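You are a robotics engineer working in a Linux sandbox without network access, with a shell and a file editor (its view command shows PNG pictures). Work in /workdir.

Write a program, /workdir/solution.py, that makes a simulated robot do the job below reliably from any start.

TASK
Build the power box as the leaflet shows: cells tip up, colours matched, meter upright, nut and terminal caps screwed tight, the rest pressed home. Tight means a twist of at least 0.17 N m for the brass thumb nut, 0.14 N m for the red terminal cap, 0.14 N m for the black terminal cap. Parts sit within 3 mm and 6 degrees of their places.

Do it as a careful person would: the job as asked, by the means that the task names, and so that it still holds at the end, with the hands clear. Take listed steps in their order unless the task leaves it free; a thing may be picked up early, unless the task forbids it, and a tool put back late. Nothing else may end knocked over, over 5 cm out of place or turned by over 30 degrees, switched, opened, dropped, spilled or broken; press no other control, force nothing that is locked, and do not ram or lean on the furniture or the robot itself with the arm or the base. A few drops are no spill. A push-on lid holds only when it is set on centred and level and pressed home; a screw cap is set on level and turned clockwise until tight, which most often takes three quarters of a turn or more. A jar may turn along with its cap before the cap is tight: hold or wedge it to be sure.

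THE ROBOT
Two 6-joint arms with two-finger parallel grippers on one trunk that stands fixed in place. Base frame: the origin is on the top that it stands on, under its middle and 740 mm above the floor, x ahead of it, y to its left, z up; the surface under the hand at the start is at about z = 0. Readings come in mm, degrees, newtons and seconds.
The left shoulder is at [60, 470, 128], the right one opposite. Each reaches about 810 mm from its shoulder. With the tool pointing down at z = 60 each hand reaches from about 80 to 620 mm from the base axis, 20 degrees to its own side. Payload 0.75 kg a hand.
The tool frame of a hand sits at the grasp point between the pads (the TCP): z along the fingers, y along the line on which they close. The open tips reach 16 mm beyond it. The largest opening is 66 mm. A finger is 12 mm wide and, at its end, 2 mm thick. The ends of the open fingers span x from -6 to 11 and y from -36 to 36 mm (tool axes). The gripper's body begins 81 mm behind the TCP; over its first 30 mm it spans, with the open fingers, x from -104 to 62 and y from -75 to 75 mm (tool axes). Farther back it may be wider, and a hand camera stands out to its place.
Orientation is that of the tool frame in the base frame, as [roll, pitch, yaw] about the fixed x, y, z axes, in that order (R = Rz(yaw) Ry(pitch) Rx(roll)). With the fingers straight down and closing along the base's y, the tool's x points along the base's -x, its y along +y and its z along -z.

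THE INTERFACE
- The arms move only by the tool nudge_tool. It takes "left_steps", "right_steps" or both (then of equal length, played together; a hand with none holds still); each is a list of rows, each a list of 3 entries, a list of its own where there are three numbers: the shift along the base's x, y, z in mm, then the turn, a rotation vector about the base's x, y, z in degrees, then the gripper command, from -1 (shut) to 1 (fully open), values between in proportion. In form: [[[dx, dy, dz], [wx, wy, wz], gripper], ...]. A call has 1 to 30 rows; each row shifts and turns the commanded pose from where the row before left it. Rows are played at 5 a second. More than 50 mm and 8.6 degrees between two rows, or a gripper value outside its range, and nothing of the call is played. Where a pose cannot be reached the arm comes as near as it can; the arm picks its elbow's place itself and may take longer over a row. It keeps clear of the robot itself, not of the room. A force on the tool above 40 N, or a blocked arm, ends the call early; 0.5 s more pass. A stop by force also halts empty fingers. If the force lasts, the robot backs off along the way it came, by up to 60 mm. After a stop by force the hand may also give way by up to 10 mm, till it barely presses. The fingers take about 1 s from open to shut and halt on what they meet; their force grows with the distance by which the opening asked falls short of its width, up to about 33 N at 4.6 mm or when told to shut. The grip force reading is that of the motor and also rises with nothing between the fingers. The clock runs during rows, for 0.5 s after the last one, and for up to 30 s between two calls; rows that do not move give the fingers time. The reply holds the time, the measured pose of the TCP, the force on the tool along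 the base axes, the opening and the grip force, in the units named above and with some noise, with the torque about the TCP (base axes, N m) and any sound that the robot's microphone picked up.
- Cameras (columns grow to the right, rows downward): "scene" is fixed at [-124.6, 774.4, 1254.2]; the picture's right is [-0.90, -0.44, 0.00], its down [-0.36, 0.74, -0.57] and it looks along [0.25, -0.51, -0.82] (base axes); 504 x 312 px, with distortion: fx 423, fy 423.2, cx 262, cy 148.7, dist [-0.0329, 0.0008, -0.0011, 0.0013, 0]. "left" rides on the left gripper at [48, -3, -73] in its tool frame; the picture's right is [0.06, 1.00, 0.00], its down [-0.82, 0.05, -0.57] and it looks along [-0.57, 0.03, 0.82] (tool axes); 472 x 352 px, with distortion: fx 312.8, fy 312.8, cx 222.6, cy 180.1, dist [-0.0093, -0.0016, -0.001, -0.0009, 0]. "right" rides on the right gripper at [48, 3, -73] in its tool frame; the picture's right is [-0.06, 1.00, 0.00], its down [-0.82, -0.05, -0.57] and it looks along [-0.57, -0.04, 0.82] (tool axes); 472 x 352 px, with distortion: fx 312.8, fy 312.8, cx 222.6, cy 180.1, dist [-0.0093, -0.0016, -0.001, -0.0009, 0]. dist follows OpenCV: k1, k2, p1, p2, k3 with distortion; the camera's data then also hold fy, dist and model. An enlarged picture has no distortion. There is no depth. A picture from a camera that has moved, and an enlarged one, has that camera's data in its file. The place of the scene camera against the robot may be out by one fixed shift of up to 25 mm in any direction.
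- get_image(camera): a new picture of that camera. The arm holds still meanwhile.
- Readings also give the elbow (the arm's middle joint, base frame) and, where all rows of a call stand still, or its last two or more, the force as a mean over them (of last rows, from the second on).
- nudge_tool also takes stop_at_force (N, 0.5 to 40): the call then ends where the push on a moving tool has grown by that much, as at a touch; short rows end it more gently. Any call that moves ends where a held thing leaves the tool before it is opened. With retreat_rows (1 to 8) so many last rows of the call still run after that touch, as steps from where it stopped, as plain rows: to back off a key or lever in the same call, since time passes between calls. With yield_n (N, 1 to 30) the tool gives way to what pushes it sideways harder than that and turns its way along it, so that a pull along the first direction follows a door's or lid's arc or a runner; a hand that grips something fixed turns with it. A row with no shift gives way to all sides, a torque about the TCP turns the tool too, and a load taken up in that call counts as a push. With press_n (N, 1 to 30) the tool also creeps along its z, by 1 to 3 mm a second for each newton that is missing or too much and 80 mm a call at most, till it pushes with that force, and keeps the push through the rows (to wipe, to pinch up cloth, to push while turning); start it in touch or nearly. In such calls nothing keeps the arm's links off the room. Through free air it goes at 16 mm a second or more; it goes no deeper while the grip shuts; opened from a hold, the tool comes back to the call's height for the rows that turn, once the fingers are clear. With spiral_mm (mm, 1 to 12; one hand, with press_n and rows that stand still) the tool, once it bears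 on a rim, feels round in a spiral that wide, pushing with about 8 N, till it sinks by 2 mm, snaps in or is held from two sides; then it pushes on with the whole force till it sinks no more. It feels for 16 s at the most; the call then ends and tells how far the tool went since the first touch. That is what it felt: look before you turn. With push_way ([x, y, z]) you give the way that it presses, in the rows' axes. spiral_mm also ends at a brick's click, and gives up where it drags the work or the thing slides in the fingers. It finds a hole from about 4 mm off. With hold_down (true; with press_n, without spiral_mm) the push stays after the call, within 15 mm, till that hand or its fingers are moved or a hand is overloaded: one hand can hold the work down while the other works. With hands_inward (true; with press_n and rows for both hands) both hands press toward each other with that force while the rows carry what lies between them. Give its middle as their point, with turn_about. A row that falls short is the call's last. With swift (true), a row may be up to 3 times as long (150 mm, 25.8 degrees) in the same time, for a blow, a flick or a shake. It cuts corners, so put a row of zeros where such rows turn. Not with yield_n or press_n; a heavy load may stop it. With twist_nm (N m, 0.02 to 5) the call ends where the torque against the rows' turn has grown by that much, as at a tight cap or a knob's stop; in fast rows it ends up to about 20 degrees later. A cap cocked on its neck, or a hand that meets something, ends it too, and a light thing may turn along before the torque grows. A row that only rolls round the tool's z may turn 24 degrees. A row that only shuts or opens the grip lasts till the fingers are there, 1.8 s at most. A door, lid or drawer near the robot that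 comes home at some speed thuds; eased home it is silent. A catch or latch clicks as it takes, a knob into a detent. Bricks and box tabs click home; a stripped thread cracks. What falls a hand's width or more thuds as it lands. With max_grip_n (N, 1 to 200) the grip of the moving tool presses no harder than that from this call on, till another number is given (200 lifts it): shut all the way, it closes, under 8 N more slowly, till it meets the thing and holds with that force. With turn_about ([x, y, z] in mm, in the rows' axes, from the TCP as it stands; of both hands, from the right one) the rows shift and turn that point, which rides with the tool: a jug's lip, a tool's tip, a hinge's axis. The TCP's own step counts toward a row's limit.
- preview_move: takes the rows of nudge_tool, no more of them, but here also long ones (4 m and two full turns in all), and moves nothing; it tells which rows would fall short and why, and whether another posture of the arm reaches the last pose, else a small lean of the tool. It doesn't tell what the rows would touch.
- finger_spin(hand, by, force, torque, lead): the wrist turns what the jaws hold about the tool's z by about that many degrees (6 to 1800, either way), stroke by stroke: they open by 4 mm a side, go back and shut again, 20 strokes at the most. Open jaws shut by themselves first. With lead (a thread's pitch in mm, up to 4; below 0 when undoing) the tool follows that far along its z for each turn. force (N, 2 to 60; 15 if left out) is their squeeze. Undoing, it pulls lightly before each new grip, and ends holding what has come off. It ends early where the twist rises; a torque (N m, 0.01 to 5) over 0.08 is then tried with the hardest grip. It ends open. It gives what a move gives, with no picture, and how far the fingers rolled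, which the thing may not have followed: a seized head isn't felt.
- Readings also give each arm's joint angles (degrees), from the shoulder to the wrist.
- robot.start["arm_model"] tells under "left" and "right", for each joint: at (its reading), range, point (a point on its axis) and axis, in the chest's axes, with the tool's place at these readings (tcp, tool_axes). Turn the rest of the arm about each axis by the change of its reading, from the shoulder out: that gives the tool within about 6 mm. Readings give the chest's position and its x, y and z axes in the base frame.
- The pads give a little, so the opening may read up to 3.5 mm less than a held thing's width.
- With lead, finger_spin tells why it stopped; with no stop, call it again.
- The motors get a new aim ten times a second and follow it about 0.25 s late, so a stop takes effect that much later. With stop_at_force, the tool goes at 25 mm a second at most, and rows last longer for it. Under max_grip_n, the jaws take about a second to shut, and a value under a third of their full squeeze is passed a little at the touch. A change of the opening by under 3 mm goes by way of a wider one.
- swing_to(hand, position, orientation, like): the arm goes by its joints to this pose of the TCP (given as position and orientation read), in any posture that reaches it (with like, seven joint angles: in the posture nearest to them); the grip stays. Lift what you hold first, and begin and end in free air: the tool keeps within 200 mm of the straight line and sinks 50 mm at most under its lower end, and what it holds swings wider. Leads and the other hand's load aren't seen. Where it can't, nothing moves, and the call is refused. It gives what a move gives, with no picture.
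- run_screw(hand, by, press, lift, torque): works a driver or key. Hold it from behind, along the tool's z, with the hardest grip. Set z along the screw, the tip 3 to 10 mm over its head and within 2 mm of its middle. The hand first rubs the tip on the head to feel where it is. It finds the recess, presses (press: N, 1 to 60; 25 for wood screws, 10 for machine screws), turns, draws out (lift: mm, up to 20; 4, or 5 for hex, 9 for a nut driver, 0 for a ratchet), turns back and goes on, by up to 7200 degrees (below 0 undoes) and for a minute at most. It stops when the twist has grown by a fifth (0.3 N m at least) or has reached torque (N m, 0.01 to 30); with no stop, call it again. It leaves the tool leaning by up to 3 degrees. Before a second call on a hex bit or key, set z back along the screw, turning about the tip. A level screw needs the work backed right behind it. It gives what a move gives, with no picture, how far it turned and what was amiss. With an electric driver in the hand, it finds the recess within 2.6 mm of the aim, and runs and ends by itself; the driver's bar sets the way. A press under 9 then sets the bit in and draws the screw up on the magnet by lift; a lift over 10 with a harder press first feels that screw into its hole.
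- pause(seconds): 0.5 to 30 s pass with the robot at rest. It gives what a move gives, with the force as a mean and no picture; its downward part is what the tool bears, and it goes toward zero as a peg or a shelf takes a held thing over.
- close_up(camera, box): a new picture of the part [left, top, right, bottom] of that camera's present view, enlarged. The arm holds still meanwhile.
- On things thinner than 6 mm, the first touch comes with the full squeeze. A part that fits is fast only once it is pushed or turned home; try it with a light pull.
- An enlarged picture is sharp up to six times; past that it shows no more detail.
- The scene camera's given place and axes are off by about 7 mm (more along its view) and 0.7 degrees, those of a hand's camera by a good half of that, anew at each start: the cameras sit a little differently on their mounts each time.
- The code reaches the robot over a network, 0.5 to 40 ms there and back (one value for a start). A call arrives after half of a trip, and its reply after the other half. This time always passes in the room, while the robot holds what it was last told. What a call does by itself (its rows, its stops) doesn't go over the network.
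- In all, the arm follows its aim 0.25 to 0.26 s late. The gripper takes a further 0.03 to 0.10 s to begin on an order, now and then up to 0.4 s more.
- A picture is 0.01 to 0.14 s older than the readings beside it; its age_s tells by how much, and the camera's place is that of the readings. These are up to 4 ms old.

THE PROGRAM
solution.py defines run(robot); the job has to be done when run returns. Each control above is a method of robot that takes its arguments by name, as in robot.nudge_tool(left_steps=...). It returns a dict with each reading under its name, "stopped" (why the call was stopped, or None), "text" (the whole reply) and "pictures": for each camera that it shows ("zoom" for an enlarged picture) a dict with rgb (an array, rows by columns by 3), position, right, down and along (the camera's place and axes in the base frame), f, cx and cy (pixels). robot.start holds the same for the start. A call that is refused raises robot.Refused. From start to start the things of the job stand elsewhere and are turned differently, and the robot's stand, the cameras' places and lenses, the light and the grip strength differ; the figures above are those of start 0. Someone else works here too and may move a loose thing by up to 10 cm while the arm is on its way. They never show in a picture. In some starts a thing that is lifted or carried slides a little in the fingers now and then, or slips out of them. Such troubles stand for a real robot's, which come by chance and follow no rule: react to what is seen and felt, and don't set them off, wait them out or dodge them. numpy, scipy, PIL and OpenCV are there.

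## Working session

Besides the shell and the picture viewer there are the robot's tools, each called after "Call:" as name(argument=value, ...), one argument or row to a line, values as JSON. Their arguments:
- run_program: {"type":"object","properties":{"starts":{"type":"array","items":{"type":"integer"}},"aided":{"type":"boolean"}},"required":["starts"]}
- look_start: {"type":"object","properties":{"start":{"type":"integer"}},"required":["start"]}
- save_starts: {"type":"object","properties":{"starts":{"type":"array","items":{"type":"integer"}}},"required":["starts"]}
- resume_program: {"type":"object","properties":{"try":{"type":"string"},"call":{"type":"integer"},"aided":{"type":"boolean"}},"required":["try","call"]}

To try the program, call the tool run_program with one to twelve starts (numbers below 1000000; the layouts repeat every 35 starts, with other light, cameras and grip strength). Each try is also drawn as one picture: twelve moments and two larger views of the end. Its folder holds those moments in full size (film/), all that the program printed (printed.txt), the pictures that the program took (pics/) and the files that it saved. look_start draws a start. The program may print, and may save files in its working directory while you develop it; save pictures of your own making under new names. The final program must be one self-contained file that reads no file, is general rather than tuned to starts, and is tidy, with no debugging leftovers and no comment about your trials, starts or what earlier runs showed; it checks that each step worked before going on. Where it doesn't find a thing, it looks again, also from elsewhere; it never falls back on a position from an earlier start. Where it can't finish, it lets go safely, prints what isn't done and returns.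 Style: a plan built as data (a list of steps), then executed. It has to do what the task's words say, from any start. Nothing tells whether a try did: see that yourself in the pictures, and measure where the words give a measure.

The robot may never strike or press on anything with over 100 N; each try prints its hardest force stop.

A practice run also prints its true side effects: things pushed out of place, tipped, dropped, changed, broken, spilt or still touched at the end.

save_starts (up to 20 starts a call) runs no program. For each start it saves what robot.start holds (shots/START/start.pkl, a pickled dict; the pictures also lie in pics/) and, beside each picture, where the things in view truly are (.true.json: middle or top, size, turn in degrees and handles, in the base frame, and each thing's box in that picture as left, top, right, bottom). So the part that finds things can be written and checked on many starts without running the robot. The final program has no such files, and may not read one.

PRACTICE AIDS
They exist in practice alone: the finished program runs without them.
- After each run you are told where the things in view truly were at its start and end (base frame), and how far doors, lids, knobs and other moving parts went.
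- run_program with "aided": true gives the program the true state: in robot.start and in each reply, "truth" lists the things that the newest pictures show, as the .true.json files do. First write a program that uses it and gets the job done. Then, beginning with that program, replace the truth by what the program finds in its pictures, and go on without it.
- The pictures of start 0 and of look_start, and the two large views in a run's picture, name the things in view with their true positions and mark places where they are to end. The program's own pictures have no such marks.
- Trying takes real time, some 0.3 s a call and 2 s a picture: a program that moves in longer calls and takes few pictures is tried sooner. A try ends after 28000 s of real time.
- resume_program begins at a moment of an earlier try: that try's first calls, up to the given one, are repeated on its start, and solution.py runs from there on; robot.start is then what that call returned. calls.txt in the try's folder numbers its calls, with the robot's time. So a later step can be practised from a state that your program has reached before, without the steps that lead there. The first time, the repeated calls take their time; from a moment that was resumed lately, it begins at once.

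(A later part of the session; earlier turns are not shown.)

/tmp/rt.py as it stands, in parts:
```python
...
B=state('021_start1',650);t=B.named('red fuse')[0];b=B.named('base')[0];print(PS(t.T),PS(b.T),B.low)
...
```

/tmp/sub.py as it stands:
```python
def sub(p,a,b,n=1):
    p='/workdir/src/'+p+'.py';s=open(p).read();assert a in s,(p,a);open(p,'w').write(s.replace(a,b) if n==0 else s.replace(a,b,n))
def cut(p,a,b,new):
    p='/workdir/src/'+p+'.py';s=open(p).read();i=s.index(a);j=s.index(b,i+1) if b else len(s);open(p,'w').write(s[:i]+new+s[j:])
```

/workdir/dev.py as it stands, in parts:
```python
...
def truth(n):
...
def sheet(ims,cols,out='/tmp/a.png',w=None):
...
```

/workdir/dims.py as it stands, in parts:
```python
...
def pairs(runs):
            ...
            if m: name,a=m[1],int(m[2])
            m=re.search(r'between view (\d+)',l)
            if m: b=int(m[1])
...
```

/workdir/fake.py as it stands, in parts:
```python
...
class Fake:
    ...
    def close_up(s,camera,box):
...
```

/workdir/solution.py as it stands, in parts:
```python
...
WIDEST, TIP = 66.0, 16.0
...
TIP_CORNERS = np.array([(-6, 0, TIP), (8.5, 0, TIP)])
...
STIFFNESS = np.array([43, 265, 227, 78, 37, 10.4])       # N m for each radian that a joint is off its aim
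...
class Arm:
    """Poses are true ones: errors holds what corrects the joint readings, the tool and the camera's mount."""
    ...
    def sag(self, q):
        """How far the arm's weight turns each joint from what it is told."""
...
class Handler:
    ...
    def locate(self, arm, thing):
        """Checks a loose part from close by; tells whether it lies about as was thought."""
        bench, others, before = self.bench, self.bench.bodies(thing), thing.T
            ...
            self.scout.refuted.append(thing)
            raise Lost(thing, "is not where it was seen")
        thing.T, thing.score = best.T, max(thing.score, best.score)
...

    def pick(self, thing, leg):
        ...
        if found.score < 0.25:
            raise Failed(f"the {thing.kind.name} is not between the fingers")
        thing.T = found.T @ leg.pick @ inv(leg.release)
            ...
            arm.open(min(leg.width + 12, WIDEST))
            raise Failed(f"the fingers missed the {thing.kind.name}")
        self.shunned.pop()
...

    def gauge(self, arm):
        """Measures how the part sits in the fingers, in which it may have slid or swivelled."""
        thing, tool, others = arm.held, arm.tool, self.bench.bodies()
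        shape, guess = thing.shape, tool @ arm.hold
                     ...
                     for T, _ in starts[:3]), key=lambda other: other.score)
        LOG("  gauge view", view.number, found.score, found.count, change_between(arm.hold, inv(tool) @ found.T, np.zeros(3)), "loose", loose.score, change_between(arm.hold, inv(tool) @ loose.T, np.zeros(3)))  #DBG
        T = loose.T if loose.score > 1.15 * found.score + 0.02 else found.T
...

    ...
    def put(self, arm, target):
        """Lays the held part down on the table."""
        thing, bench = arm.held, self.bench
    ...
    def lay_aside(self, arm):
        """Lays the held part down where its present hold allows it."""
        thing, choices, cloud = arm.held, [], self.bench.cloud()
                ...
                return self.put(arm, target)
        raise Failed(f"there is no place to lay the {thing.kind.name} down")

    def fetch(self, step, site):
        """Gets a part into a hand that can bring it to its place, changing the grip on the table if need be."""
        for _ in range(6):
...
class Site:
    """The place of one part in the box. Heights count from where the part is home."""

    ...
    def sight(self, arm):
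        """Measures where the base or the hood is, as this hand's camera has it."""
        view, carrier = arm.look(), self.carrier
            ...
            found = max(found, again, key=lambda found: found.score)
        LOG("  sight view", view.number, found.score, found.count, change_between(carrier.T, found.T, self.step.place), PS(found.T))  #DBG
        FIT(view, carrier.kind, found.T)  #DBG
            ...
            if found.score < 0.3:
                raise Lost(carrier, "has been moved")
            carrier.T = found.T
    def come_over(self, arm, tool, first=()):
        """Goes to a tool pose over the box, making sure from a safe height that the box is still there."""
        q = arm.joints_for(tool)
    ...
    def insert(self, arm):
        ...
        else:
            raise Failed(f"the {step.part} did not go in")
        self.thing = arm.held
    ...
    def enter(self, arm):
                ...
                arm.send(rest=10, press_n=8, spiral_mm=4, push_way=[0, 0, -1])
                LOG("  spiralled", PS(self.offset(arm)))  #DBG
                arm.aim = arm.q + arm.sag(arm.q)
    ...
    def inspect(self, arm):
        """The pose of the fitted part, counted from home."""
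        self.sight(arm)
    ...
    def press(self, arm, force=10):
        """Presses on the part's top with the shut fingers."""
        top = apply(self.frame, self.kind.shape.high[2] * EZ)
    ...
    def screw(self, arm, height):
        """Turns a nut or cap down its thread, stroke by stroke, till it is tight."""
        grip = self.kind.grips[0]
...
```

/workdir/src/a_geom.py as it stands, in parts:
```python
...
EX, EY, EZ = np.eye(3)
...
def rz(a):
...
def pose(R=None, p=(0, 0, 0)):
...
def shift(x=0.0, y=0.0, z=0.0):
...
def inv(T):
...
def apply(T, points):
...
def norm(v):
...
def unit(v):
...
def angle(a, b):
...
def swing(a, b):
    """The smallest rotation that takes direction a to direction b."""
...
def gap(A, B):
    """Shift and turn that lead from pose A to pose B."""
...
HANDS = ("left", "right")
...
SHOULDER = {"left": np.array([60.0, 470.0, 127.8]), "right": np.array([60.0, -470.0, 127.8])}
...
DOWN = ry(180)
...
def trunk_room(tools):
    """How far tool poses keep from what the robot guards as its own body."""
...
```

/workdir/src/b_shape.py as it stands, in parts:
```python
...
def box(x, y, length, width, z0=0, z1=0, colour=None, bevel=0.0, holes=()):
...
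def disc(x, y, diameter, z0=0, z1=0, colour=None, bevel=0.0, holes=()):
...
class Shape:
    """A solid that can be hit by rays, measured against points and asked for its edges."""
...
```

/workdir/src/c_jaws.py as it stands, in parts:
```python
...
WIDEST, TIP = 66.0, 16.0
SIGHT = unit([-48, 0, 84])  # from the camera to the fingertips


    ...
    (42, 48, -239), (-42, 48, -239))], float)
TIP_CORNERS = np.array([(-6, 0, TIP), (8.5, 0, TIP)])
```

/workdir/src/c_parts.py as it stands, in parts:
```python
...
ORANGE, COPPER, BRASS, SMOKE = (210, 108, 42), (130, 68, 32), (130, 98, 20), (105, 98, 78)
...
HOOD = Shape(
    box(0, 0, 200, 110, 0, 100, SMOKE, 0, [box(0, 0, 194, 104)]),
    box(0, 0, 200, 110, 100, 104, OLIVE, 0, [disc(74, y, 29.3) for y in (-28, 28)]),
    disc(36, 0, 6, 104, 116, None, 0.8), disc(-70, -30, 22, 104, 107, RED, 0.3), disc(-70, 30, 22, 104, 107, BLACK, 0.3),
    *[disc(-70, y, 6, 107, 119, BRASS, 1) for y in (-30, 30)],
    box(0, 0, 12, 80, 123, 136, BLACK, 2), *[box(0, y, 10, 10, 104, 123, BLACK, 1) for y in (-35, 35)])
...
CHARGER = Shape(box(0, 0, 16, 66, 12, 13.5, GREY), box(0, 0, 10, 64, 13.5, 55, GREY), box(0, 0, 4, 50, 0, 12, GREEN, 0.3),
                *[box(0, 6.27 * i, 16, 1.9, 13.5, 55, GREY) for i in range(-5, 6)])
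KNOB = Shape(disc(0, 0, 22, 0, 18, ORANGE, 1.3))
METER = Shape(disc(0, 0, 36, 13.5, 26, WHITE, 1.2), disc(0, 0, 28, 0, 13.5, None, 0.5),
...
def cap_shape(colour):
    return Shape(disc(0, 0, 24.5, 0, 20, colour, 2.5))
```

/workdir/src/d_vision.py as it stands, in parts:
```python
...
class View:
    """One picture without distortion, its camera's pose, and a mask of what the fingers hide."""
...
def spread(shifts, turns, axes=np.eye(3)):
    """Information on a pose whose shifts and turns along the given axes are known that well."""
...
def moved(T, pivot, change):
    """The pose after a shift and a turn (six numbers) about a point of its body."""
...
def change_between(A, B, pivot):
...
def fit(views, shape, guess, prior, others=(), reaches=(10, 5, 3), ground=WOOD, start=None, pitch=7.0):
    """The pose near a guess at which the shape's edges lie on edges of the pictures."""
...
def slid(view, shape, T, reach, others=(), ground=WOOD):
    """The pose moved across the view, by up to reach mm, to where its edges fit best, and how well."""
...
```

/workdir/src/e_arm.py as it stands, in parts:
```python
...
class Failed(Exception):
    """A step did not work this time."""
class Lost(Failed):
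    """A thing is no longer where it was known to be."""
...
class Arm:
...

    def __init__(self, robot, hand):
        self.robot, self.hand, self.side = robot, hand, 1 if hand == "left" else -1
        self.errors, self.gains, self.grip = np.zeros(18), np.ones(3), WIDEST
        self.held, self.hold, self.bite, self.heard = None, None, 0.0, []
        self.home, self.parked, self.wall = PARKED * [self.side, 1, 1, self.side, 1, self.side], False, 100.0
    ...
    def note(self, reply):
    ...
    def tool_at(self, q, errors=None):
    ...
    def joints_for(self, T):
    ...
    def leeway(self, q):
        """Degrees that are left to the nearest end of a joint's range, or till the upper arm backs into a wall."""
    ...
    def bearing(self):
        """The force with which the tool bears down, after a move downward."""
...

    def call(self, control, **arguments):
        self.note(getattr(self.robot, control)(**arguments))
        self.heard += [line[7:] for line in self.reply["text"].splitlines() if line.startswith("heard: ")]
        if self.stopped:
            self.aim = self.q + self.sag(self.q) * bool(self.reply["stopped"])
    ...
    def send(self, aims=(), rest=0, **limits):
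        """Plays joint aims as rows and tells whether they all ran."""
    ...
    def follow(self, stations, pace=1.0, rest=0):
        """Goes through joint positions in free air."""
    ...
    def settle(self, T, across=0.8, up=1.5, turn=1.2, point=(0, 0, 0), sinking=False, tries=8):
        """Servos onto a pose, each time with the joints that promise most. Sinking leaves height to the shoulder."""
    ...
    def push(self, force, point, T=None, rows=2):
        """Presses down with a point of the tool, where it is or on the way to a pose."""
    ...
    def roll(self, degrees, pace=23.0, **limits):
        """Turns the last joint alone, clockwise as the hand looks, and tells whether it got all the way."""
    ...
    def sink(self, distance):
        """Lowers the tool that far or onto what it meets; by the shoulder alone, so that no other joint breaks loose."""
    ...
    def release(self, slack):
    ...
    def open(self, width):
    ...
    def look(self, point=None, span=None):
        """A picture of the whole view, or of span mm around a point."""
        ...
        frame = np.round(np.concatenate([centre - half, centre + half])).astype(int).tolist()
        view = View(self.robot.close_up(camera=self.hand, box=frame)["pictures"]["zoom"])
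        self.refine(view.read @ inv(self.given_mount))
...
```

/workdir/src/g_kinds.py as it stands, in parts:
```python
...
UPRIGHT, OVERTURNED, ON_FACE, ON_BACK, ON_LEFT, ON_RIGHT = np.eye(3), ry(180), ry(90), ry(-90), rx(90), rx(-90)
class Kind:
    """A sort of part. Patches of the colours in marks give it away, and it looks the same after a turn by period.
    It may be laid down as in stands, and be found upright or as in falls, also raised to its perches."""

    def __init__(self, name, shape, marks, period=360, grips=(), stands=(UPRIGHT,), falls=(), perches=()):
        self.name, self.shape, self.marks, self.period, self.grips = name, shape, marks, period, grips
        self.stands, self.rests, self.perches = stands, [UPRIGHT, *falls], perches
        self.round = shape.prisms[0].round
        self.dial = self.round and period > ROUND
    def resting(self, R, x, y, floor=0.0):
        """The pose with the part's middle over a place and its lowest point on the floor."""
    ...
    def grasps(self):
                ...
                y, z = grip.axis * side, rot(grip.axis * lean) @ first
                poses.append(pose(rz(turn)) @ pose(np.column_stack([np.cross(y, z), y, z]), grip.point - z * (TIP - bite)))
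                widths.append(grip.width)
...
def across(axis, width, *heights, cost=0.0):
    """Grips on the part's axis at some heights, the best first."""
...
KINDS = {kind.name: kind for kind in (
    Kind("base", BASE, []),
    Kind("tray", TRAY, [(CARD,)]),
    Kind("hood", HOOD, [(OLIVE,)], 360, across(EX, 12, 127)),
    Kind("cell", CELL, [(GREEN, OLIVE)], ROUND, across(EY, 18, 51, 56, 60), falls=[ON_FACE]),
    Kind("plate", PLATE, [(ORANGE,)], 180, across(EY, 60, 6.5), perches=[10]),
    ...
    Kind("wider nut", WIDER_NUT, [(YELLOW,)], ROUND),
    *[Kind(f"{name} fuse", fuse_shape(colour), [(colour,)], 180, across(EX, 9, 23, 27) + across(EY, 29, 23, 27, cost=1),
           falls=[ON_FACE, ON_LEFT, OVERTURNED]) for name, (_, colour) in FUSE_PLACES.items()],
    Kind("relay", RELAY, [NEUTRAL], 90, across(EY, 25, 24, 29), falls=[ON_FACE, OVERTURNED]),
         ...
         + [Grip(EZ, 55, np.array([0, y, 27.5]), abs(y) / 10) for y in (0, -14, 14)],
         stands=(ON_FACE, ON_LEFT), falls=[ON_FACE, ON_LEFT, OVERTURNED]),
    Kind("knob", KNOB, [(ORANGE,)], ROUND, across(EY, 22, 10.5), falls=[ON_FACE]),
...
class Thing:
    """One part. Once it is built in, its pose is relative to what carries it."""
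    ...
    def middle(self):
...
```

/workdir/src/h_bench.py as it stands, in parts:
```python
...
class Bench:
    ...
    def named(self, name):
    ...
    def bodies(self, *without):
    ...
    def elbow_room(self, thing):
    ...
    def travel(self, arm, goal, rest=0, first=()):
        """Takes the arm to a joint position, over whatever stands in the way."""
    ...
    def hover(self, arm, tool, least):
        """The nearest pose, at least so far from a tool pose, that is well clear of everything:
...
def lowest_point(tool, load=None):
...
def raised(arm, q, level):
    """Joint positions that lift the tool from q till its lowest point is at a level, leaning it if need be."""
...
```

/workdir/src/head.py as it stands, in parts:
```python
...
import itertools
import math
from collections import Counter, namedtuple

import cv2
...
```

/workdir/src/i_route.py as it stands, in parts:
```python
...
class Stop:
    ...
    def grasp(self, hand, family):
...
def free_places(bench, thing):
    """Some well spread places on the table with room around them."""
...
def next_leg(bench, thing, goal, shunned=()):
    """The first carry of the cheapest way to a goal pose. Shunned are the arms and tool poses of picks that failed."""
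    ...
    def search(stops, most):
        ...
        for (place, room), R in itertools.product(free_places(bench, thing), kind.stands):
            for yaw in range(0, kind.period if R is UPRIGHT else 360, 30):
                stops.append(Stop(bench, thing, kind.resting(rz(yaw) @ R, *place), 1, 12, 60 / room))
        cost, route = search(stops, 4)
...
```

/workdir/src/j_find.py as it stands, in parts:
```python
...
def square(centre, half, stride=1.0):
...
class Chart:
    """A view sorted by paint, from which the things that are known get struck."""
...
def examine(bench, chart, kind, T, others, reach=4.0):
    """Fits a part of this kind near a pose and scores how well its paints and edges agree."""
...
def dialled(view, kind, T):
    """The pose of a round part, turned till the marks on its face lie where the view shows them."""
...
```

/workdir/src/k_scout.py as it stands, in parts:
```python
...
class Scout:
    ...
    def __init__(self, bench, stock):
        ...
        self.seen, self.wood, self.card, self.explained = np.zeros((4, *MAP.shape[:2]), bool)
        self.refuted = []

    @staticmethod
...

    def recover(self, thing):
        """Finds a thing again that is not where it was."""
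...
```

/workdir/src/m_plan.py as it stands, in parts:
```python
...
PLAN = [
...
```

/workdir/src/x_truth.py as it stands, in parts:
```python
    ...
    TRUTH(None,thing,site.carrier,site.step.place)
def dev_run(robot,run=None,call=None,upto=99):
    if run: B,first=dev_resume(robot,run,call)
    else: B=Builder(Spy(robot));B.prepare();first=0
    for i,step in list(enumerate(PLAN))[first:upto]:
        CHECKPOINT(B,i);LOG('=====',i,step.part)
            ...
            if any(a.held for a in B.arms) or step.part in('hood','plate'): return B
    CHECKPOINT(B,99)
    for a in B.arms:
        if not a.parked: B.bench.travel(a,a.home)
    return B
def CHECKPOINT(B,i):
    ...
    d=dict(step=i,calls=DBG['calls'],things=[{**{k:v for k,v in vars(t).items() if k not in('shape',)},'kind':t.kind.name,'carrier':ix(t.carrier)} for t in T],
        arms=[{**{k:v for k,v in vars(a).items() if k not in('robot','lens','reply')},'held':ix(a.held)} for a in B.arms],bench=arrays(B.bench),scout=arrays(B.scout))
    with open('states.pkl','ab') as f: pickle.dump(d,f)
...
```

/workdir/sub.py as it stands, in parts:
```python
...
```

```bash
cd /workdir && cat > /tmp/ed3.py <<'EOF'
from sub import *
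sub('c_jaws','TIP_CORNERS = np.array([(-6, 0, TIP), (8.5, 0, TIP)])','TIP_CORNERS = np.array([(-2.5, 0, TIP), (8.5, 0, TIP)])')
sub('c_jaws','SIGHT = unit([-48, 0, 84])  # from the camera to the fingertips\n','PAD = np.array([2.5, 0, 11])    # where the fingers press\nSIGHT = unit(PAD - [48, 0, -73])  # the way from the camera to there\n')
sub('g_kinds','grip.point - z * (TIP - bite)))','grip.point) @ shift(-PAD[0], 0, bite - TIP))')
sub('g_kinds','''    It may be laid down as in stands, and be found upright or as in falls, also raised to its perches."""''','''    It may be found upright or as in falls, also raised to its perches."""''')
sub('g_kinds','stands=(UPRIGHT,), falls=()','falls=()')
sub('g_kinds','''        self.stands, self.rests, self.perches = stands, [UPRIGHT, *falls], perches
''','''        self.rests, self.perches = [UPRIGHT, *falls], perches
        self.stands = [R for R in self.rests if R is not OVERTURNED and not (R is UPRIGHT and shape is CHARGER)]
''')
sub('g_kinds','stands=(ON_FACE, ON_LEFT), falls','falls')
sub('g_kinds',''' 180, across(EX, 9, 23, 27) + across(EY, 29, 23, 27, cost=1),
''',''' 180,
           across(EX, 9, 23, 27) + across(EY, 29, 23, 27, cost=1) + across(EZ, 33, 16.5, cost=5),
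''')
sub('i_route','1, 12, 60 / room))','1, 12, toll))')
sub('i_route','''            for yaw in range(0, kind.period if''','''            toll = 60 / room + 20 * (kind.round and R is not UPRIGHT)
            for yaw in range(0, kind.period if''')
sub('e_arm','''        self.note(getattr(self.robot, control)(**arguments))
        self.heard += [line[7:] for line in self.reply["text"].splitlines() if line.startswith("heard: ")]
''','''        self.note(self.listen(getattr(self.robot, control)(**arguments)))
''')
sub('e_arm','''    def call(self, control''','''    def listen(self, reply):
        for line in reply["text"].splitlines():
            self.heard += re.findall("snap|pop|thud|crack", line) if line.startswith("heard: ") else []
        return reply

    def call(self, control''')
sub('e_arm','View(self.robot.close_up(camera=self.hand, box=frame)["pictures"]["zoom"])','View(self.listen(self.robot.close_up(camera=self.hand, box=frame))["pictures"]["zoom"])')
sub('e_arm','def __init__(self, robot, hand):','def __init__(self, robot, hand, heard):')
sub('e_arm','None, None, 0.0, []','None, None, 0.0, heard')
sub('head','import math\n','import math\nimport re\n')
sub('c_parts','KNOB = Shape(disc(0, 0, 22, 0, 18, ORANGE, 1.3))','KNOB = Shape(disc(0, 0, 22, 0, 15.3, ORANGE, 0.3), disc(0, 0, 17.5, 15.3, 18, ORANGE))')
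sub('c_parts','Shape(disc(0, 0, 24.5, 0, 20, colour, 2.5))','Shape(disc(0, 0, 24, 0, 17, colour, 0.3), disc(0, 0, 19, 17, 20, colour))')
EOF
./py /tmp/ed3.py; cat > src/l_skills.py <<'EOF'
# ---------------------------------------------------------------- taking, carrying and laying down

class Handler:
    def __init__(self, bench, scout):
        self.bench, self.scout, self.shunned, self.latest = bench, scout, [], None

    def locate(self, arm, thing):
        """Checks a loose part from close by; tells whether it lies about as was thought."""
        bench, others, before = self.bench, self.bench.bodies(thing), thing.T
        chart = Chart(arm.look(thing.middle, 2 * thing.shape.radius + 40), others)
        found = examine(bench, chart, thing.kind, thing.T, others, 12)
        sightings = [Thing(thing.kind, found.T, found.score + 0.06)]
        if min(found.score, thing.score) < SURE and thing.kind in SMALL:
            sightings += [identify(bench, chart, kinds, patch, others) for patch, kinds in leads(chart, SMALL)]
        best = max((other for other in sightings if other and norm(other.middle - thing.middle) < 35),
                   key=lambda other: other.score, default=Thing(thing.kind, before, 0.0))
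        LOG("  locate", thing.kind.name, "view", chart.view.number, found.score, found.share, "known", thing.score, "best", best.kind.name, best.score, change_between(before, best.T, thing.shape.middle))  #DBG
        FIT(chart.view, best.kind, best.T)  #DBG
        if best.kind is not thing.kind or best.score < max(0.38, 1 - thing.score):
            self.scout.refuted.append(thing)
            raise Lost(thing, "is not where it was seen")
        alike = (best.T @ pose(rz(turn)) for turn in range(0, 360, thing.kind.period))
        thing.T, thing.score = min(alike, key=lambda T: norm(gap(before, T)[1])), max(thing.score, best.score)
        change = change_between(before, thing.T, thing.shape.middle)
        return norm(change[:3]) < 12 and norm(change[3:]) < 12

    def pick(self, thing, leg):
        """Grips a part; tells False if it lies otherwise than the leg was planned for."""
        arm, bench = leg.arm, self.bench
        arm.grip = min(leg.width + 12, WIDEST)
        self.shunned.append((arm, thing.T @ leg.pick))
        bench.travel(arm, arm.joints_for(bench.hover(arm, thing.T @ leg.pick, 40)), rest=1)
        if not self.locate(arm, thing):
            self.shunned.pop()
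            return False
        goal = thing.T @ leg.pick
        goal = shift(z=max(0.0, -lowest_point(goal))) @ goal
        arm.follow(arm.line(bench.hover(arm, goal, 30)))
        arm.follow(arm.line(goal @ shift(z=-1)), pace=0.3)
        arm.settle(goal, 0.9, 1.5, 1.2, PAD)
        others = bench.bodies(thing)
        chart = Chart(arm.look(thing.middle, 2 * thing.shape.radius + 6), others)
        found = examine(bench, chart, thing.kind, thing.T, others, 2)
        LOG("  between view", chart.view.number, found.score, found.share, change_between(thing.T, found.T, thing.shape.middle))  #DBG
        FIT(chart.view, thing.kind, found.T)  #DBG
        if found.score < 0.25:
            raise Failed(f"the {thing.kind.name} is not between the fingers")
        thing.T = found.T @ leg.pick @ inv(leg.release)
        arm.open(0)
        LOG("  gripped", arm.opening, "of", leg.width)  #DBG
        if not -4.5 < arm.opening - leg.width < 2:
            arm.open(min(leg.width + 12, WIDEST))
            raise Failed(f"the fingers missed the {thing.kind.name}")
        self.shunned.pop()
        arm.held, arm.hold, arm.bite = thing, inv(arm.tool) @ thing.T, arm.opening
        return True

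    def gauge(self, arm):
        """Measures how the part sits in the fingers, in which it may have slid or swivelled.
        The picture does not show its distance, so a slide is taken to have gone straight up or down."""
        thing, tool, others = arm.held, arm.tool, self.bench.bodies()
        shape, guess, pad = thing.shape, tool @ arm.hold, apply(inv(arm.hold), PAD)
        view, axes = arm.look(apply(guess, shape.middle), 2 * shape.radius + 14), tool[:3, :3] @ swing(EZ, SIGHT)

        def prior(slide, swivel):
            return spread((slide, 1, 1 if shape is HOOD else 0.02), 99, axes) + spread(99, (0.5, swivel, 2), tool)

        found = fit([view], shape, guess, prior(1, 0.7), others, reaches=(14, 8, 4))
        starts = sorted((slid(view, shape, moved(guess, pad, np.append([0, 0, 0], tool[:3, 1] * turn)), 10, others)
                         for turn in range(-30, 31, 6)), key=lambda start: -start[1])
        loose = max((fit([view], shape, T, prior(5, 15), others, reaches=(14, 8, 4, 3)) for T, _ in starts[:3]),
                    key=lambda other: other.score)
        LOG("  gauge view", view.number, found.score, found.count, change_between(arm.hold, inv(tool) @ found.T, pad), "loose", loose.score, change_between(arm.hold, inv(tool) @ loose.T, pad))  #DBG
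        T = found.T
        if loose.score > 1.15 * found.score + 0.02:
            slide = change_between(guess, loose.T, pad)[:3] @ axes[:, 0]
            T = shift(*(axes[:, 2] * slide * axes[2, 0] * axes[2, 2] / (axes[2, 0] ** 2 + 0.1))) @ loose.T
            T = fit([view], shape, T, prior(1, 2), others, reaches=(8, 4)).T
        if thing.kind.dial:
            turned = fit([view], shape, dialled(view, thing.kind, T), spread(0.1, (0.3, 0.3, 3), T), others, reaches=(6, 3)).T
            LOG("  dial", gap(T, turned)[1])  #DBG
            T = turned
        FIT(view, thing.kind, T)  #DBG
        arm.hold = inv(tool) @ T

    def withdraw(self, arm, distance):
        """Lifts a hand that has a load, and draws an empty one back."""
        way = EZ if arm.held else -arm.tool[:3, 2]
        stations = arm.line(shift(*(way * distance)) @ arm.tool)
        arm.follow(stations[:1] + [q for q in stations[1:] if arm.leeway(q) > -6], 0.3)

    def put(self, arm, target):
        """Lays the held part down on the table."""
        thing, bench = arm.held, self.bench
        bench.travel(arm, arm.joints_for(bench.hover(arm, target @ inv(arm.hold), 25)), 1, arm.line(shift(z=25) @ arm.tool))
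        self.gauge(arm)
        goal, point = target @ inv(arm.hold), apply(arm.hold, thing.shape.middle)
        arm.follow(arm.line(shift(z=7) @ goal), pace=0.3)
        arm.settle(goal, 5, 2, 0.6, point, sinking=True)
        arm.sink(arm.tool[2, 3] - goal[2, 3] + 3)
        thing.T = pose(target[:3, :3], [*(arm.tool @ arm.hold)[:2, 3], target[2, 3]])
        LOG("  put", PS(arm.tool @ arm.hold), PS(target))  #DBG
        arm.release(12)
        self.withdraw(arm, 40)

    def lay_aside(self, arm):
        """Lays the held part down where its present hold allows it."""
        thing, choices, cloud = arm.held, [], self.bench.cloud()
        for (place, room), R, yaw, spin in itertools.product(free_places(self.bench, thing), thing.kind.stands, range(0, 360, 30),
                                                             range(0, 360, 30 if thing.kind.round else thing.kind.period)):
            target = thing.kind.resting(rz(yaw) @ R, *place) @ pose(rz(spin))
            tool = target @ inv(arm.hold)
            q = arm.joints_for(tool)
            if arm.leeway(q) > 5 and lowest_point(tool) > -1 and abs(tool[2, 1]) < 0.3 and tool[2, 2] < -0.4 and trunk_room(tool) > 20:
                choices.append((angle(tool[:3, 2], -EZ) + 40 * (R is not UPRIGHT) + 900 / room + np.abs(q - arm.q).max() / 10, target))
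        for _, target in sorted(choices, key=lambda choice: choice[0]):
            if self.bench.room(cloud, target @ inv(arm.hold), arm.opening + 12) > 5:
                return self.put(arm, target)
        raise Failed(f"there is no place to lay the {thing.kind.name} down")

    def fetch(self, site):
        """Gets a part into a hand that can bring it to its place, changing the grip on the table if need be."""
        name = site.step.part
        for _ in range(9):
            loose = [thing for thing in self.scout.ranked(name) if thing.carrier is None]
            if not loose:
                self.scout.search(name)
                continue
            thing = min(loose, key=lambda thing: (thing is not self.latest, thing.T[2, 2] < 0.9, -self.bench.elbow_room(thing)))
            leg = next_leg(self.bench, thing, site.frame, self.shunned)
            if thing.shape is HOOD and leg.last:
                site.come_over(leg.arm, shift(z=25) @ site.frame @ leg.release)
            self.latest = thing
            if self.pick(thing, leg):
                if leg.last:
                    return leg.arm
                self.put(leg.arm, leg.target)
        raise Failed(f"no good hold of the {name} was got")


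# ---------------------------------------------------------------- fitting a part into its place

class Site:
    """The place of one part in the box. Heights count from where the part is home."""

    def __init__(self, handler, step):
        self.handler, self.bench, self.step = handler, handler.bench, step
        self.carrier, self.kind = self.bench.named(step.onto)[0], KINDS[step.part]
        self.thing = self.arm = self.grasp = None

    @property
    def frame(self):
        return self.carrier.T @ shift(*self.step.place)

    def offset(self):
        return inv(self.frame) @ self.arm.tool @ self.arm.hold

    def height(self):
        return self.offset()[2, 3]

    def tool(self, height, aside=(0, 0)):
        return self.frame @ shift(*aside, height) @ inv(self.arm.hold)

    def latched(self):
        return self.step.snaps and [sound for sound in self.arm.heard if sound != "thud"][-1:] == ["snap"]

    def sight(self, strict=False):
        """Measures where the base or the hood is, as this hand's camera has it."""
        arm, carrier = self.arm, self.carrier
        view = arm.look()
        others = self.bench.bodies(carrier) + ([(arm.held.shape, arm.tool @ arm.hold)] if arm.held else [])
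        found = fit([view], carrier.shape, carrier.T, spread((3, 3, 1), (0.3, 0.3, 1.5)), others)
        if found.score < 0.45:
            start = max((slid(view, carrier.shape, carrier.T @ pose(rz(turn)), 12, others) for turn in (-4, -2, 0, 2, 4)),
                        key=lambda start: start[1])[0]
            again = fit([view], carrier.shape, carrier.T, spread((10, 10, 1), (0.3, 0.3, 4)), others, start=start)
            found = max(found, again, key=lambda found: found.score)
        LOG("  sight view", view.number, found.score, found.count, change_between(carrier.T, found.T, self.step.place), PS(found.T))  #DBG
        FIT(view, carrier.kind, found.T)  #DBG
        if found.count > 40 and found.score > 0.3:
            carrier.T = found.T
        elif found.count > 40 and strict:
            raise Lost(carrier, "has been moved")

    def come_over(self, arm, tool, first=()):
        """Goes to a tool pose over the box, making sure from a safe height that the box is still there."""
        self.arm, q = arm, arm.joints_for(tool)
        for high in raised(arm, q, apply(self.carrier.T, self.carrier.shape.high)[2] + 12)[-1:]:
            self.bench.travel(arm, high, 1, first)
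            before, first = self.carrier.T, ()
            self.sight(strict=True)
            q = arm.joints_for(self.carrier.T @ inv(before) @ tool)
        self.bench.travel(arm, q, 1, first)
        self.sight(strict=True)

    def insert(self, arm):
        self.arm, step, bench = arm, self.step, self.bench
        self.check_hold()
        self.come_over(arm, bench.hover(arm, self.tool(step.depth), 25), arm.line(shift(z=25) @ arm.tool))
        self.handler.gauge(arm)
        self.check_hold()
        arm.follow(arm.line(self.tool(max(self.height() - 4, step.depth + 15))))
        arm.follow(arm.line(self.tool(step.depth + 7)), pace=0.3)
        self.enter()
        self.thing, self.grasp = arm.held, inv(arm.hold)
        self.thing.own, self.thing.carrier, self.thing.score = shift(*step.place), self.carrier, 1.0
        arm.release(4)
        self.handler.withdraw(arm, 45)

    def check_hold(self):
        room = self.bench.room(self.bench.cloud(), self.tool(max(0, self.step.depth - 6)), self.arm.opening)
        if room < -4 or self.arm.leeway(self.arm.joints_for(self.tool(0))) < -6:
            raise Failed(f"the {self.step.part} cannot be brought to its place as it is held")

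    def enter(self):
        """Taps the held part down where its hole most likely is, till it goes in and home."""
        arm, step, scale = self.arm, self.step, max(1.0, self.kind.shape.radius / 55)
        ray = (inv(self.frame) @ arm.tool)[:3, :3] @ SIGHT
        places = square(0, 16, 0.25).reshape(-1, 2)
        odds = (1 + (norm(places) ** 2 - 0.5 * (places @ unit(ray[:2])) ** 2) / 3) ** -2.5
        for attempt in range(12):
            self.handler.gauge(arm)
            self.sight()
            point, level, aside = arm.hold[:3, 3], min(self.height(), step.depth), places[odds.argmax()] * scale
            arm.settle(self.tool(level, aside), 0.55 * scale, 1, 1.2 / scale, point, sinking=True)
            LOG("  over", PS(self.offset()), aside)  #DBG
            WITNESS(self, arm, "over")  #DBG
            arm.heard.clear()
            arm.sink(self.height() - level + 5)
            if self.height() > level - 3.5:
                arm.push(4, point)
            if self.height() > level - 3.5 and attempt % 5 == 4:
                arm.send([arm.q])
                arm.send(rest=10, press_n=8, spiral_mm=4, push_way=[0, 0, -1])
                arm.aim = arm.q + arm.sag(arm.q)
                LOG("  spiralled")  #DBG
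            LOG("  SUNK", step.part, attempt, step.depth - self.height(), PS(self.offset()))  #DBG
            if self.height() < step.depth - 3.5 and self.seat(point):
                return
            offset = self.offset()[:3, 3]
            odds *= 1 - 0.75 * np.exp(-0.5 * (norm(places - offset[:2] / scale) / 0.6) ** 2)
            if offset[2] > step.depth + 1.5:
                arm.hold = shift(*(SIGHT * min(offset[2] - step.depth - 1, 4) * -0.7 * ray[2])) @ arm.hold
            arm.sink(-5)
        raise Failed(f"the {step.part} did not go in")

    def seat(self, point):
        """Pushes the part on, harder where it halts too early; tells whether it got as far as it should."""
        arm, step, force = self.arm, self.step, 4.0
        while force < (16 if step.snaps else 8) and not (self.latched() and self.height() < 4):
            before = self.height()
            arm.push(force, point, self.tool(max(0, before - 6), self.offset()[:2, 3]) if before > 3 and not step.twist else None)
            LOG("  pushed", force, PS(self.offset()), arm.bearing())  #DBG
            if self.height() > before - 1 or self.height() < -3:
                force += 3.5 if step.snaps or (self.height() > 6 and not step.twist) else np.inf
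        arm.send([arm.q])
        self.handler.gauge(arm)
        self.sight()
        LOG("  entered", PS(self.offset()), arm.heard)  #DBG
        WITNESS(self, arm, "in")  #DBG
        return self.height() < (step.depth - 3 if step.twist or self.latched() else 5.5) and norm(self.offset()[:2, 3]) < 6

    def inspect(self):
        """The pose of the fitted part, counted from home."""
        self.sight()
        shape, others = self.kind.shape, self.bench.bodies(self.thing)
        view = self.arm.look(self.thing.middle, 2 * shape.radius + 25)
        found = max((fit([view], shape, self.frame @ shift(z=height), spread((0.2, 0.2, 3), 4), others, reaches=(12, 7, 4), ground=None)
                     for height in np.arange(0, self.step.depth + 1, 3)), key=lambda found: found.score)
        T = found.T
        if self.kind.dial:
            T = fit([view], shape, dialled(view, self.kind, T), spread(0.3, (0.3, 0.3, 3), T), others, reaches=(6, 3)).T
        LOG("  INSPECT", self.step.part, "view", view.number, found.score, found.count, PS(inv(self.frame) @ T), self.arm.heard)  #DBG
        FIT(view, self.kind, T)  #DBG
        WITNESS(self, self.arm, "after")  #DBG
        return inv(self.frame) @ T

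    def press(self):
        """Presses on the part's top with the shut fingers."""
        arm, top = self.arm, apply(self.frame, self.kind.shape.high[2] * EZ)
        tip = TIP_CORNERS.mean(0) - 4 * EX * np.clip(5 * arm.tool[2, 0], -1, 1)
        tool = pose(arm.tool[:3, :3], top - arm.tool[:3, :3] @ tip)
        arm.follow(arm.line(shift(z=20) @ tool), pace=0.5)
        arm.open(0)
        arm.follow(arm.line(shift(z=10) @ tool), pace=0.4)
        arm.settle(tool, 1.2, 2, 3, tip, sinking=True)
        arm.heard.clear()
        arm.sink(arm.tool[2, 3] - tool[2, 3] + 2)
        for force in (6, 11, 15):
            if not self.latched():
                arm.push(force, tip)
        LOG("  PRESSED", self.step.part, apply(arm.tool, tip) - top, arm.heard)  #DBG
        arm.send([arm.q])
        self.handler.withdraw(arm, 35)

    def upright(self, arm, height, roll):
        """Joint positions with the fingers straight down around the part's rim."""
        q = arm.joints_for(pose(DOWN, apply(self.frame, self.kind.grips[0].point + EZ * (height + TIP - 5.5))))
        return np.append(q[:5], roll)

    def screw(self, height):
        """Turns a nut or cap down its thread, stroke by stroke, till it is tight."""
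        arm = max(self.bench.arms, key=lambda arm: min(arm.leeway(self.upright(arm, 0, 0)), 25) + 5 * (arm is self.arm))
        arm.grip = width = self.kind.grips[0].width + 8
        self.come_over(arm, arm.tool_at(self.upright(arm, height + 25, -160)))
        arm.follow([self.upright(arm, height + 20, -160)])
        arm.follow([self.upright(arm, height + 1, -160)], pace=0.3)
        for stroke in range(16):
            arm.settle(arm.tool_at(self.upright(arm, height, arm.q[5])), 0.9, 1.2, 0.9, 10 * EZ, tries=5)
            arm.open(0)
            arm.push(1.5, 10 * EZ, rows=1)
            start, tight = arm.q[5], self.wind()
            height = max(0.0, height - (arm.q[5] - start) / 360)
            LOG("  stroke", stroke, arm.q[5] - start, "w", arm.opening, "Mz", arm.torque[2], "h", height, apply(inv(self.frame), arm.tool[:3, 3]), arm.heard)  #DBG
            if arm.torque[2] > 0.1:
                arm.send([arm.q])
            arm.open(width)
            WITNESS(self, arm, "stroke")  #DBG
            if tight:
                return self.handler.withdraw(arm, 40)
            arm.roll(-163 - arm.q[5])
            self.sight()
        raise Failed(f"the {self.step.part} did not get tight")

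    def wind(self):
        """One stroke: fast while the thread runs free, and by small steps once it grips. Tells whether it is tight."""
        arm, twists, need = self.arm, [], self.step.twist
        while arm.aim[5] < 158:
            if not twists or (len(twists) > 3 and max(twists[-3:]) < 0.1):
                twists = [0.0]
                arm.roll(163 - arm.aim[5], twist_nm=0.06)
                continue
            arm.roll(8)
            twists.append((arm.torque[2] + np.radians(arm.aim[5] - arm.q[5]) * STIFFNESS[5]) / 2)
            LOG("   twist", arm.q[5], arm.torque[2], np.radians(arm.aim[5] - arm.q[5]) * STIFFNESS[5])  #DBG
            if np.mean(twists[-2:]) > 1.6 * need + 0.06 or (len(twists) > 8 and min(twists[-8:]) > need + 0.06):
                return True
        return False

    def complete(self):
        if self.kind.shape is HOOD:
            self.press()
            WITNESS(self, self.arm, "after")  #DBG
            return
        offset = self.inspect()
        if self.step.twist:
            self.screw(np.clip(offset[2, 3], 0, self.step.depth - 5))
            self.inspect()
        elif offset[2, 3] > 3.5 or (self.step.snaps and not self.latched()):
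            self.press()
            self.inspect()

    def revisit(self):
        """Presses a fitted part home once more."""
        self.arm.grip = 0
        self.come_over(self.arm, shift(z=45) @ self.frame @ self.grasp)
        self.press()


class Builder:
    def __init__(self, robot):
        self.heard, self.sites = [], {}
        self.arms = [Arm(robot, hand, self.heard) for hand in HANDS]
        self.bench = Bench(self.arms)
        self.scout = Scout(self.bench, Counter([step.part for step in PLAN] + ["base", "tray"]))
        self.handler = Handler(self.bench, self.scout)

    def prepare(self):
        for arm in self.arms:
            arm.follow([arm.home])
            arm.parked = True
        self.scout.calibrate()
        self.scout.survey(self.scout.stock)

    def recover(self, trouble):
        for arm in self.arms:
            if not arm.parked and lowest_point(arm.tool, arm.load) < 150:
                self.handler.withdraw(arm, 35)
        if isinstance(trouble, Lost):
            self.scout.recover(trouble.thing)
        else:
            for arm in self.arms:
                if arm.held:
                    self.handler.lay_aside(arm)

    def carry_out(self, step):
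        site = self.sites[step.part] = Site(self.handler, step)
        trouble = None
        self.handler.shunned.clear()
        for _ in range(7):
            try:
                if trouble:
                    self.recover(trouble)
                if site.thing is None:
                    site.insert(next((arm for arm in self.arms if arm.held), None) or self.handler.fetch(site))
                return site.complete()
            except Failed as error:
                trouble = error
                LOG("TROUBLE", error)  #DBG
        raise trouble


EOF
cat > /tmp/ed4.py <<'EOF'
from sub import *
sub('k_scout','        self.refuted = []\n','        self.refuted, self.searches = [], Counter()\n')
sub('k_scout','''    def recover(self, thing):''','''    def search(self, name):
        """Looks the whole table over anew for a kind of part of which none is left in the list."""
        self.searches[name] += 1
        if self.searches[name] > 2:
            raise Failed(f"no {name} was found")
        self.bench.things = [thing for thing in self.bench.things
                             if thing.carrier or thing.kind not in SMALL or thing.score >= SURE * self.searches[name]]
        self.survey(self.stock)

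    def recover(self, thing):''')
sub('x_truth',"if k not in('robot','lens','reply')","if k not in('robot','lens','reply','heard')")
sub('x_truth',"def dev_run(robot,run=None,call=None,upto=99):","def dev_run(robot,run=None,call=None,upto=99,skip=0,hook=None):")
sub('x_truth',"B.prepare();first=0\n","B.prepare();first=skip\n    if hook: hook(B)\n")
sub('x_truth',"    CHECKPOINT(B,99)\n","    CHECKPOINT(B,99)\n    if 'hood' in B.sites: B.sites['hood'].revisit()\n")
EOF
./py /tmp/ed4.py; cat fake.py; ./py /tmp/rt.py | head -20 | cut -c1-170
```

```text
# kinematic stand-in for the robot: checks that a program runs and that its rows are legal
import pickle,numpy as np,sys
class Fake:
    class Refused(Exception): pass
    def __init__(s,G,n=1):
        import json
        s.G=G;s.start=pickle.load(open(f'/workdir/shots/{n}/start.pkl','rb'));s.start['truth']=json.load(open(f'/workdir/shots/{n}/pics/000_scene.true.json'))['things']
        s.r=dict(s.start);s.T={h:G['pose'](G['Rotation'].from_euler('xyz',s.r[h+'_orientation'],degrees=True).as_matrix(),s.r[h+'_position']) for h in G['HANDS']}
        s.M={h:G['inv'](s.T[h])@G['View'](s.start['pictures'][h]).read for h in s.T}
    def nudge_tool(s,**kw):
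        G=s.G;s.r=dict(s.r)
        for h in s.T:
            for d,w,g in kw.get(h+'_steps',[]):
                assert G['norm'](d)<=50 and G['norm'](w)<=8.6
                s.T[h]=G['pose'](G['rot'](w)@s.T[h][:3,:3],s.T[h][:3,3]+d);s.r['t']+=.2;s.r[h+'_opening']=33*(g+1)
            s.r[h+'_position']=list(s.T[h][:3,3]);s.r[h+'_orientation']=list(G['Rotation'].from_matrix(s.T[h][:3,:3]).as_euler('xyz',degrees=True))
            s.r[h+'_joint angles']=list(np.insert(G['ik'](h,s.T[h])*G['SENSE'][h],2,0))
        s.r['t']+=.5;s.r['text']='';s.r['stopped']=None;return s.r
    def close_up(s,camera,box):
        C=s.T[camera]@s.M[camera];p=dict(s.start['pictures'][camera]);p.update(right=C[:3,0],down=C[:3,1],along=C[:3,2],position=C[:3,3])
        return dict(pictures=dict(zoom=p))
if __name__=='__main__':
    import os;G={};exec(open('solution.py').read(),G);d='/tmp/fake/start'+sys.argv[1];os.makedirs(d,exist_ok=True);os.chdir(d);os.system(f'rm -f {d}/*')
    G['run'](Fake(G,int(sys.argv[1])))
[352.7 374.8 3.0 | -105.9 88.7 -7.0] [359.4 10.3 -0.4 | 0.1 -0.0 -93.6] [-120. -644.]
275 29 [-0.71  0.   -0.71] 8.0 (array([13., inf], dtype=float32), array([  inf, 21.74, 22.75,   inf], dtype=float32)) [inf inf] [  inf   inf 27.98   inf]
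278 29 [-0.81  0.   -0.59] 8.0 (array([8.04,  inf], dtype=float32), array([  inf, 30.28, 30.8 ,   inf], dtype=float32)) [inf inf] [  inf   inf 36.25   inf]
281 29 [-0.89  0.   -0.45] 8.0 (array([4.66,  inf], dtype=float32), array([inf, inf, inf, inf], dtype=float32)) [94.21   inf] [inf inf inf inf]
358 29 [ 0.89  0.   -0.45] 4.0 (array([3.57,  inf], dtype=float32), array([76.31,   inf,   inf, 76.32], dtype=float32)) [inf inf] [  inf   inf   inf 81.14]
359 29 [ 0.89  0.   -0.45] 8.0 (array([3.57,  inf], dtype=float32), array([76.3 ,   inf,   inf, 76.32], dtype=float32)) [inf inf] [  inf   inf   inf 80.67]
362 29 [ 0.81  0.   -0.59] 8.0 (array([5.24,  inf], dtype=float32), array([52.16,   inf,   inf, 52.88], dtype=float32)) [inf inf] [ inf  inf  inf 57.2]
401 29 [-0.71  0.   -0.71] 9.0 (array([13.01,   inf], dtype=float32), array([  inf, 21.75, 22.71,   inf], dtype=float32)) [inf inf] [  inf   inf 26.21   inf]
404 29 [-0.81  0.   -0.59] 9.0 (array([8.05,  inf], dtype=float32), array([  inf, 30.3 , 30.82,   inf], dtype=float32)) [inf inf] [  inf   inf 34.32   inf]
407 29 [-0.89  0.   -0.45] 9.0 (array([4.67,  inf], dtype=float32), array([inf, inf, inf, inf], dtype=float32)) [inf inf] [inf inf inf inf]
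484 29 [ 0.89  0.   -0.45] 5.0 (array([3.56,  inf], dtype=float32), array([76.29,   inf,   inf, 76.31], dtype=float32)) [inf inf] [  inf   inf   inf 79.57]
485 29 [ 0.89  0.   -0.45] 9.0 (array([3.56,  inf], dtype=float32), array([76.29,   inf,   inf, 76.3 ], dtype=float32)) [inf inf] [  inf   inf   inf 79.15]
488 29 [ 0.81  0.   -0.59] 9.0 (array([5.24,  inf], dtype=float32), array([52.15,   inf,   inf, 52.86], dtype=float32)) [inf inf] [ inf  inf  inf 55.8]
[[349.3  333.72   3.73]
 [358.11 333.77   3.92]
 [340.48 333.67   3.53]
 [366.93 333.81   4.11]
 [331.66 333.63   3.34]
 [375.74 333.86   4.31]]
[('tray', array([349.63, 241.75,  10.43]), np.float64(0.72)), ('red fuse', array([350.12, 391.15,   2.88]), np.float64(0.73))]
```

```bash
cd /workdir && sed -n '2,9p' /tmp/rt.py >> dev.py && cat > routes.py <<'EOF'
exec(open('/workdir/dev.py').read())
from fake import Fake
for s in map(int,sys.argv[1:]):
    rb=Fake(globals(),s);arms=[Arm(rb,h,[]) for h in HANDS];arms[0].wall=250;arms[1].wall=120;B=Bench(arms);B.things=[t for t in map(thing_from_truth,truth(s)) if t];B.clutter=dev_leaflet();B.clutter=B.clutter[cKDTree([t.middle for t in B.things]).query(B.clutter)[0]>45];out=[];t0=time.time()
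    b=B.named('base')[0].T;far=[int(min(norm((apply(b,p)-sh)[:2]) for sh in SHOULDER.values())) for p in ([-51,0,0],[-70,-30,0],[-70,30,0])]
    for st in PLAN:
        c=[t for t in B.named(st.part) if t.carrier is None]
        on=B.named(st.onto)[0]
        if not c: t=Thing(KINDS[st.part],shift(*st.place));t.carrier=on;B.things.append(t);continue
        t=min(c,key=lambda t:(t.T[2,2]<.9,-B.elbow_room(t)))
        try:
            next_leg(B,t,on.T@shift(*st.place));cost,r=DBG['route']
            if cost>(110 if st.part=='charger' else 62): out.append('%s %.0f '%(st.part,cost)+' '.join('%s%d/%d'%(HANDS[h][0],angle((a.T@a.grasp(h,f))[:3,2],-EZ)+.5,angle((b.T@b.grasp(h,f))[:3,2],-EZ)+.5) for a,h,f,b in r))
        except Failed as e: out.append('NONE %s %s'%(st.part,t.middle.round()))
        t.own=shift(*st.place);t.carrier=on
    print(s,far,'%.0fs'%(time.time()-t0),'; '.join(out),flush=True)
EOF
(./py routes.py $(seq 0 17) > /tmp/r1.txt 2>&1 &) ; ./py routes.py $(seq 18 34) > /tmp/r2.txt 2>&1; sleep 15; cat /tmp/r1.txt /tmp/r2.txt | cut -c1-330
```

```text
0 [538, 506, 540] 4s nut 123 l9/9; red fuse 64 l36/36; relay 63 l4/4 r4/4; charger 111 l36/54 r54/36
1 [506, 472, 512] 5s red fuse 99 l45/45 r18/18; charger 111 l36/54 r45/45
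2 [506, 474, 508] 5s NONE plate [ 260. -195.   14.]; red fuse 137 l18/18 l45/45 r9/9; blue fuse 79 l27/27 r4/4
3 [509, 510, 478] 3s charger 114 l36/54 l54/36; outlet 63 r27/27
4 [525, 493, 525] 7s cell 89 l36/54; red fuse 63 l0/0; charger 165 l9/9 r36/54 r54/36
5 [488, 491, 520] 5s cell 91 l39/54; plate 166 r54/54; charger 111 l36/54 r45/45
6 [515, 482, 517] 5s blue fuse 90 l36/54 r4/4; charger 111 r36/54 r54/36
7 [491, 493, 523] 5s cell 63 l36/36; cell 82 l36/36 r4/4; NONE nut [ 361. -643.    8.]; charger 110 r36/54 r54/36; NONE hood [ 540. -563.   68.]
8 [472, 439, 476] 4s cell 79 l36/54
9 [474, 441, 478] 5s plate 184 r45/45; charger 152 l4/4 r36/54 r54/36
10 [461, 496, 446] 4s cell 75 l27/27
11 [520, 486, 525] 4s relay 68 l0/0 r18/18
12 [515, 482, 517] 6s cell 72 r45/45; cell 90 l31/63; charger 145 l9/9 r36/54 r54/36
13 [569, 534, 583] 4s red fuse 96 l45/45 r18/18
14 [482, 517, 477] 6s cell 71 l4/4 r9/9; red fuse 64 l36/36; blue fuse 98 l27/27; relay 63 l4/4 r9/9
15 [520, 519, 489] 4s relay 79 r18/18
16 [490, 489, 459] 6s cell 70 l9/9 r0/0; NONE charger [477.  85.   8.]
18 [519, 487, 521] 5s cell 148 l31/63; relay 71 r45/45; relay 64 l18/18; charger 111 l36/54 r54/36
19 [498, 467, 498] 5s charger 135 r27/63 r54/36
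20 [449, 449, 418] 2s cell 73 l36/54; cell 66 l45/45; cell 73 l45/45; relay 83 l45/45 l9/9
21 [509, 474, 517] 4s relay 115 l27/27 r54/36
22 [540, 507, 545] 4s yellow fuse 71 l18/18; relay 69 l4/4 r18/18
23 [553, 563, 544] 3s cell 70 l18/18; relay 69 r9/9; charger 111 l36/54 l54/36
24 [479, 445, 486] 3s 
25 [483, 450, 487] 4s plate 63 l27/27; charger 113 l36/54 r54/36
26 [561, 561, 563] 5s cell 71 l18/18; cell 86 l39/54; relay 62 l0/0 r9/9; NONE relay [485. 151.  13.]
27 [428, 416, 406] 4s charger 139 l4/4 l36/54 l54/36
28 [445, 414, 447] 4s charger 112 l36/54 r54/36
29 [421, 395, 454] 3s yellow fuse 106 l5/0 r45/45
30 [492, 523, 495] 5s cell 66 l4/4 r9/9; cell 72 l36/36; relay 62 r36/36
31 [435, 401, 442] 4s cell 140 l0/0 l45/45; hood 75 r4/4 l27/27
32 [474, 441, 478] 4s plate 67 r27/27; yellow fuse 97 l36/36; charger 119 l36/54 l54/36
33 [489, 456, 492] 6s charger 140 l4/4 r36/54 r54/36
34 [445, 414, 447] 3s 
```

```bash
cd /workdir && cat > /tmp/n.py <<'EOF'
exec(open('/workdir/dev.py').read())
ims=[]
for s,name in ((2,'plate'),(5,'plate'),(9,'plate'),(18,'cell'),(31,'cell'),(0,'nut')):
    T=[t for t in map(thing_from_truth,truth(s)) if t];im=np.full((330,400,3),255,np.uint8)
    P=lambda p:(int(200-p[1]*.5),int(320-p[0]*.5))
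    for t in T:
        c=cv2.convexHull(np.array([P(p) for p in apply(t.T,t.shape.cloud)]));cv2.polylines(im,[c],True,(255,0,0) if t.kind.name==name else (0,0,0),1)
        cv2.putText(im,t.kind.name[:3],P(t.middle),0,.3,(0,0,255))
    b=T[0];cv2.circle(im,P(apply(b.T,[-51,0,0])),3,(0,150,0),-1)
    cv2.putText(im,str(s),(3,14),0,.5,(0,0,0));ims.append(im)
sheet(ims,3)
EOF
./py /tmp/n.py
```

```text
(no output)
```

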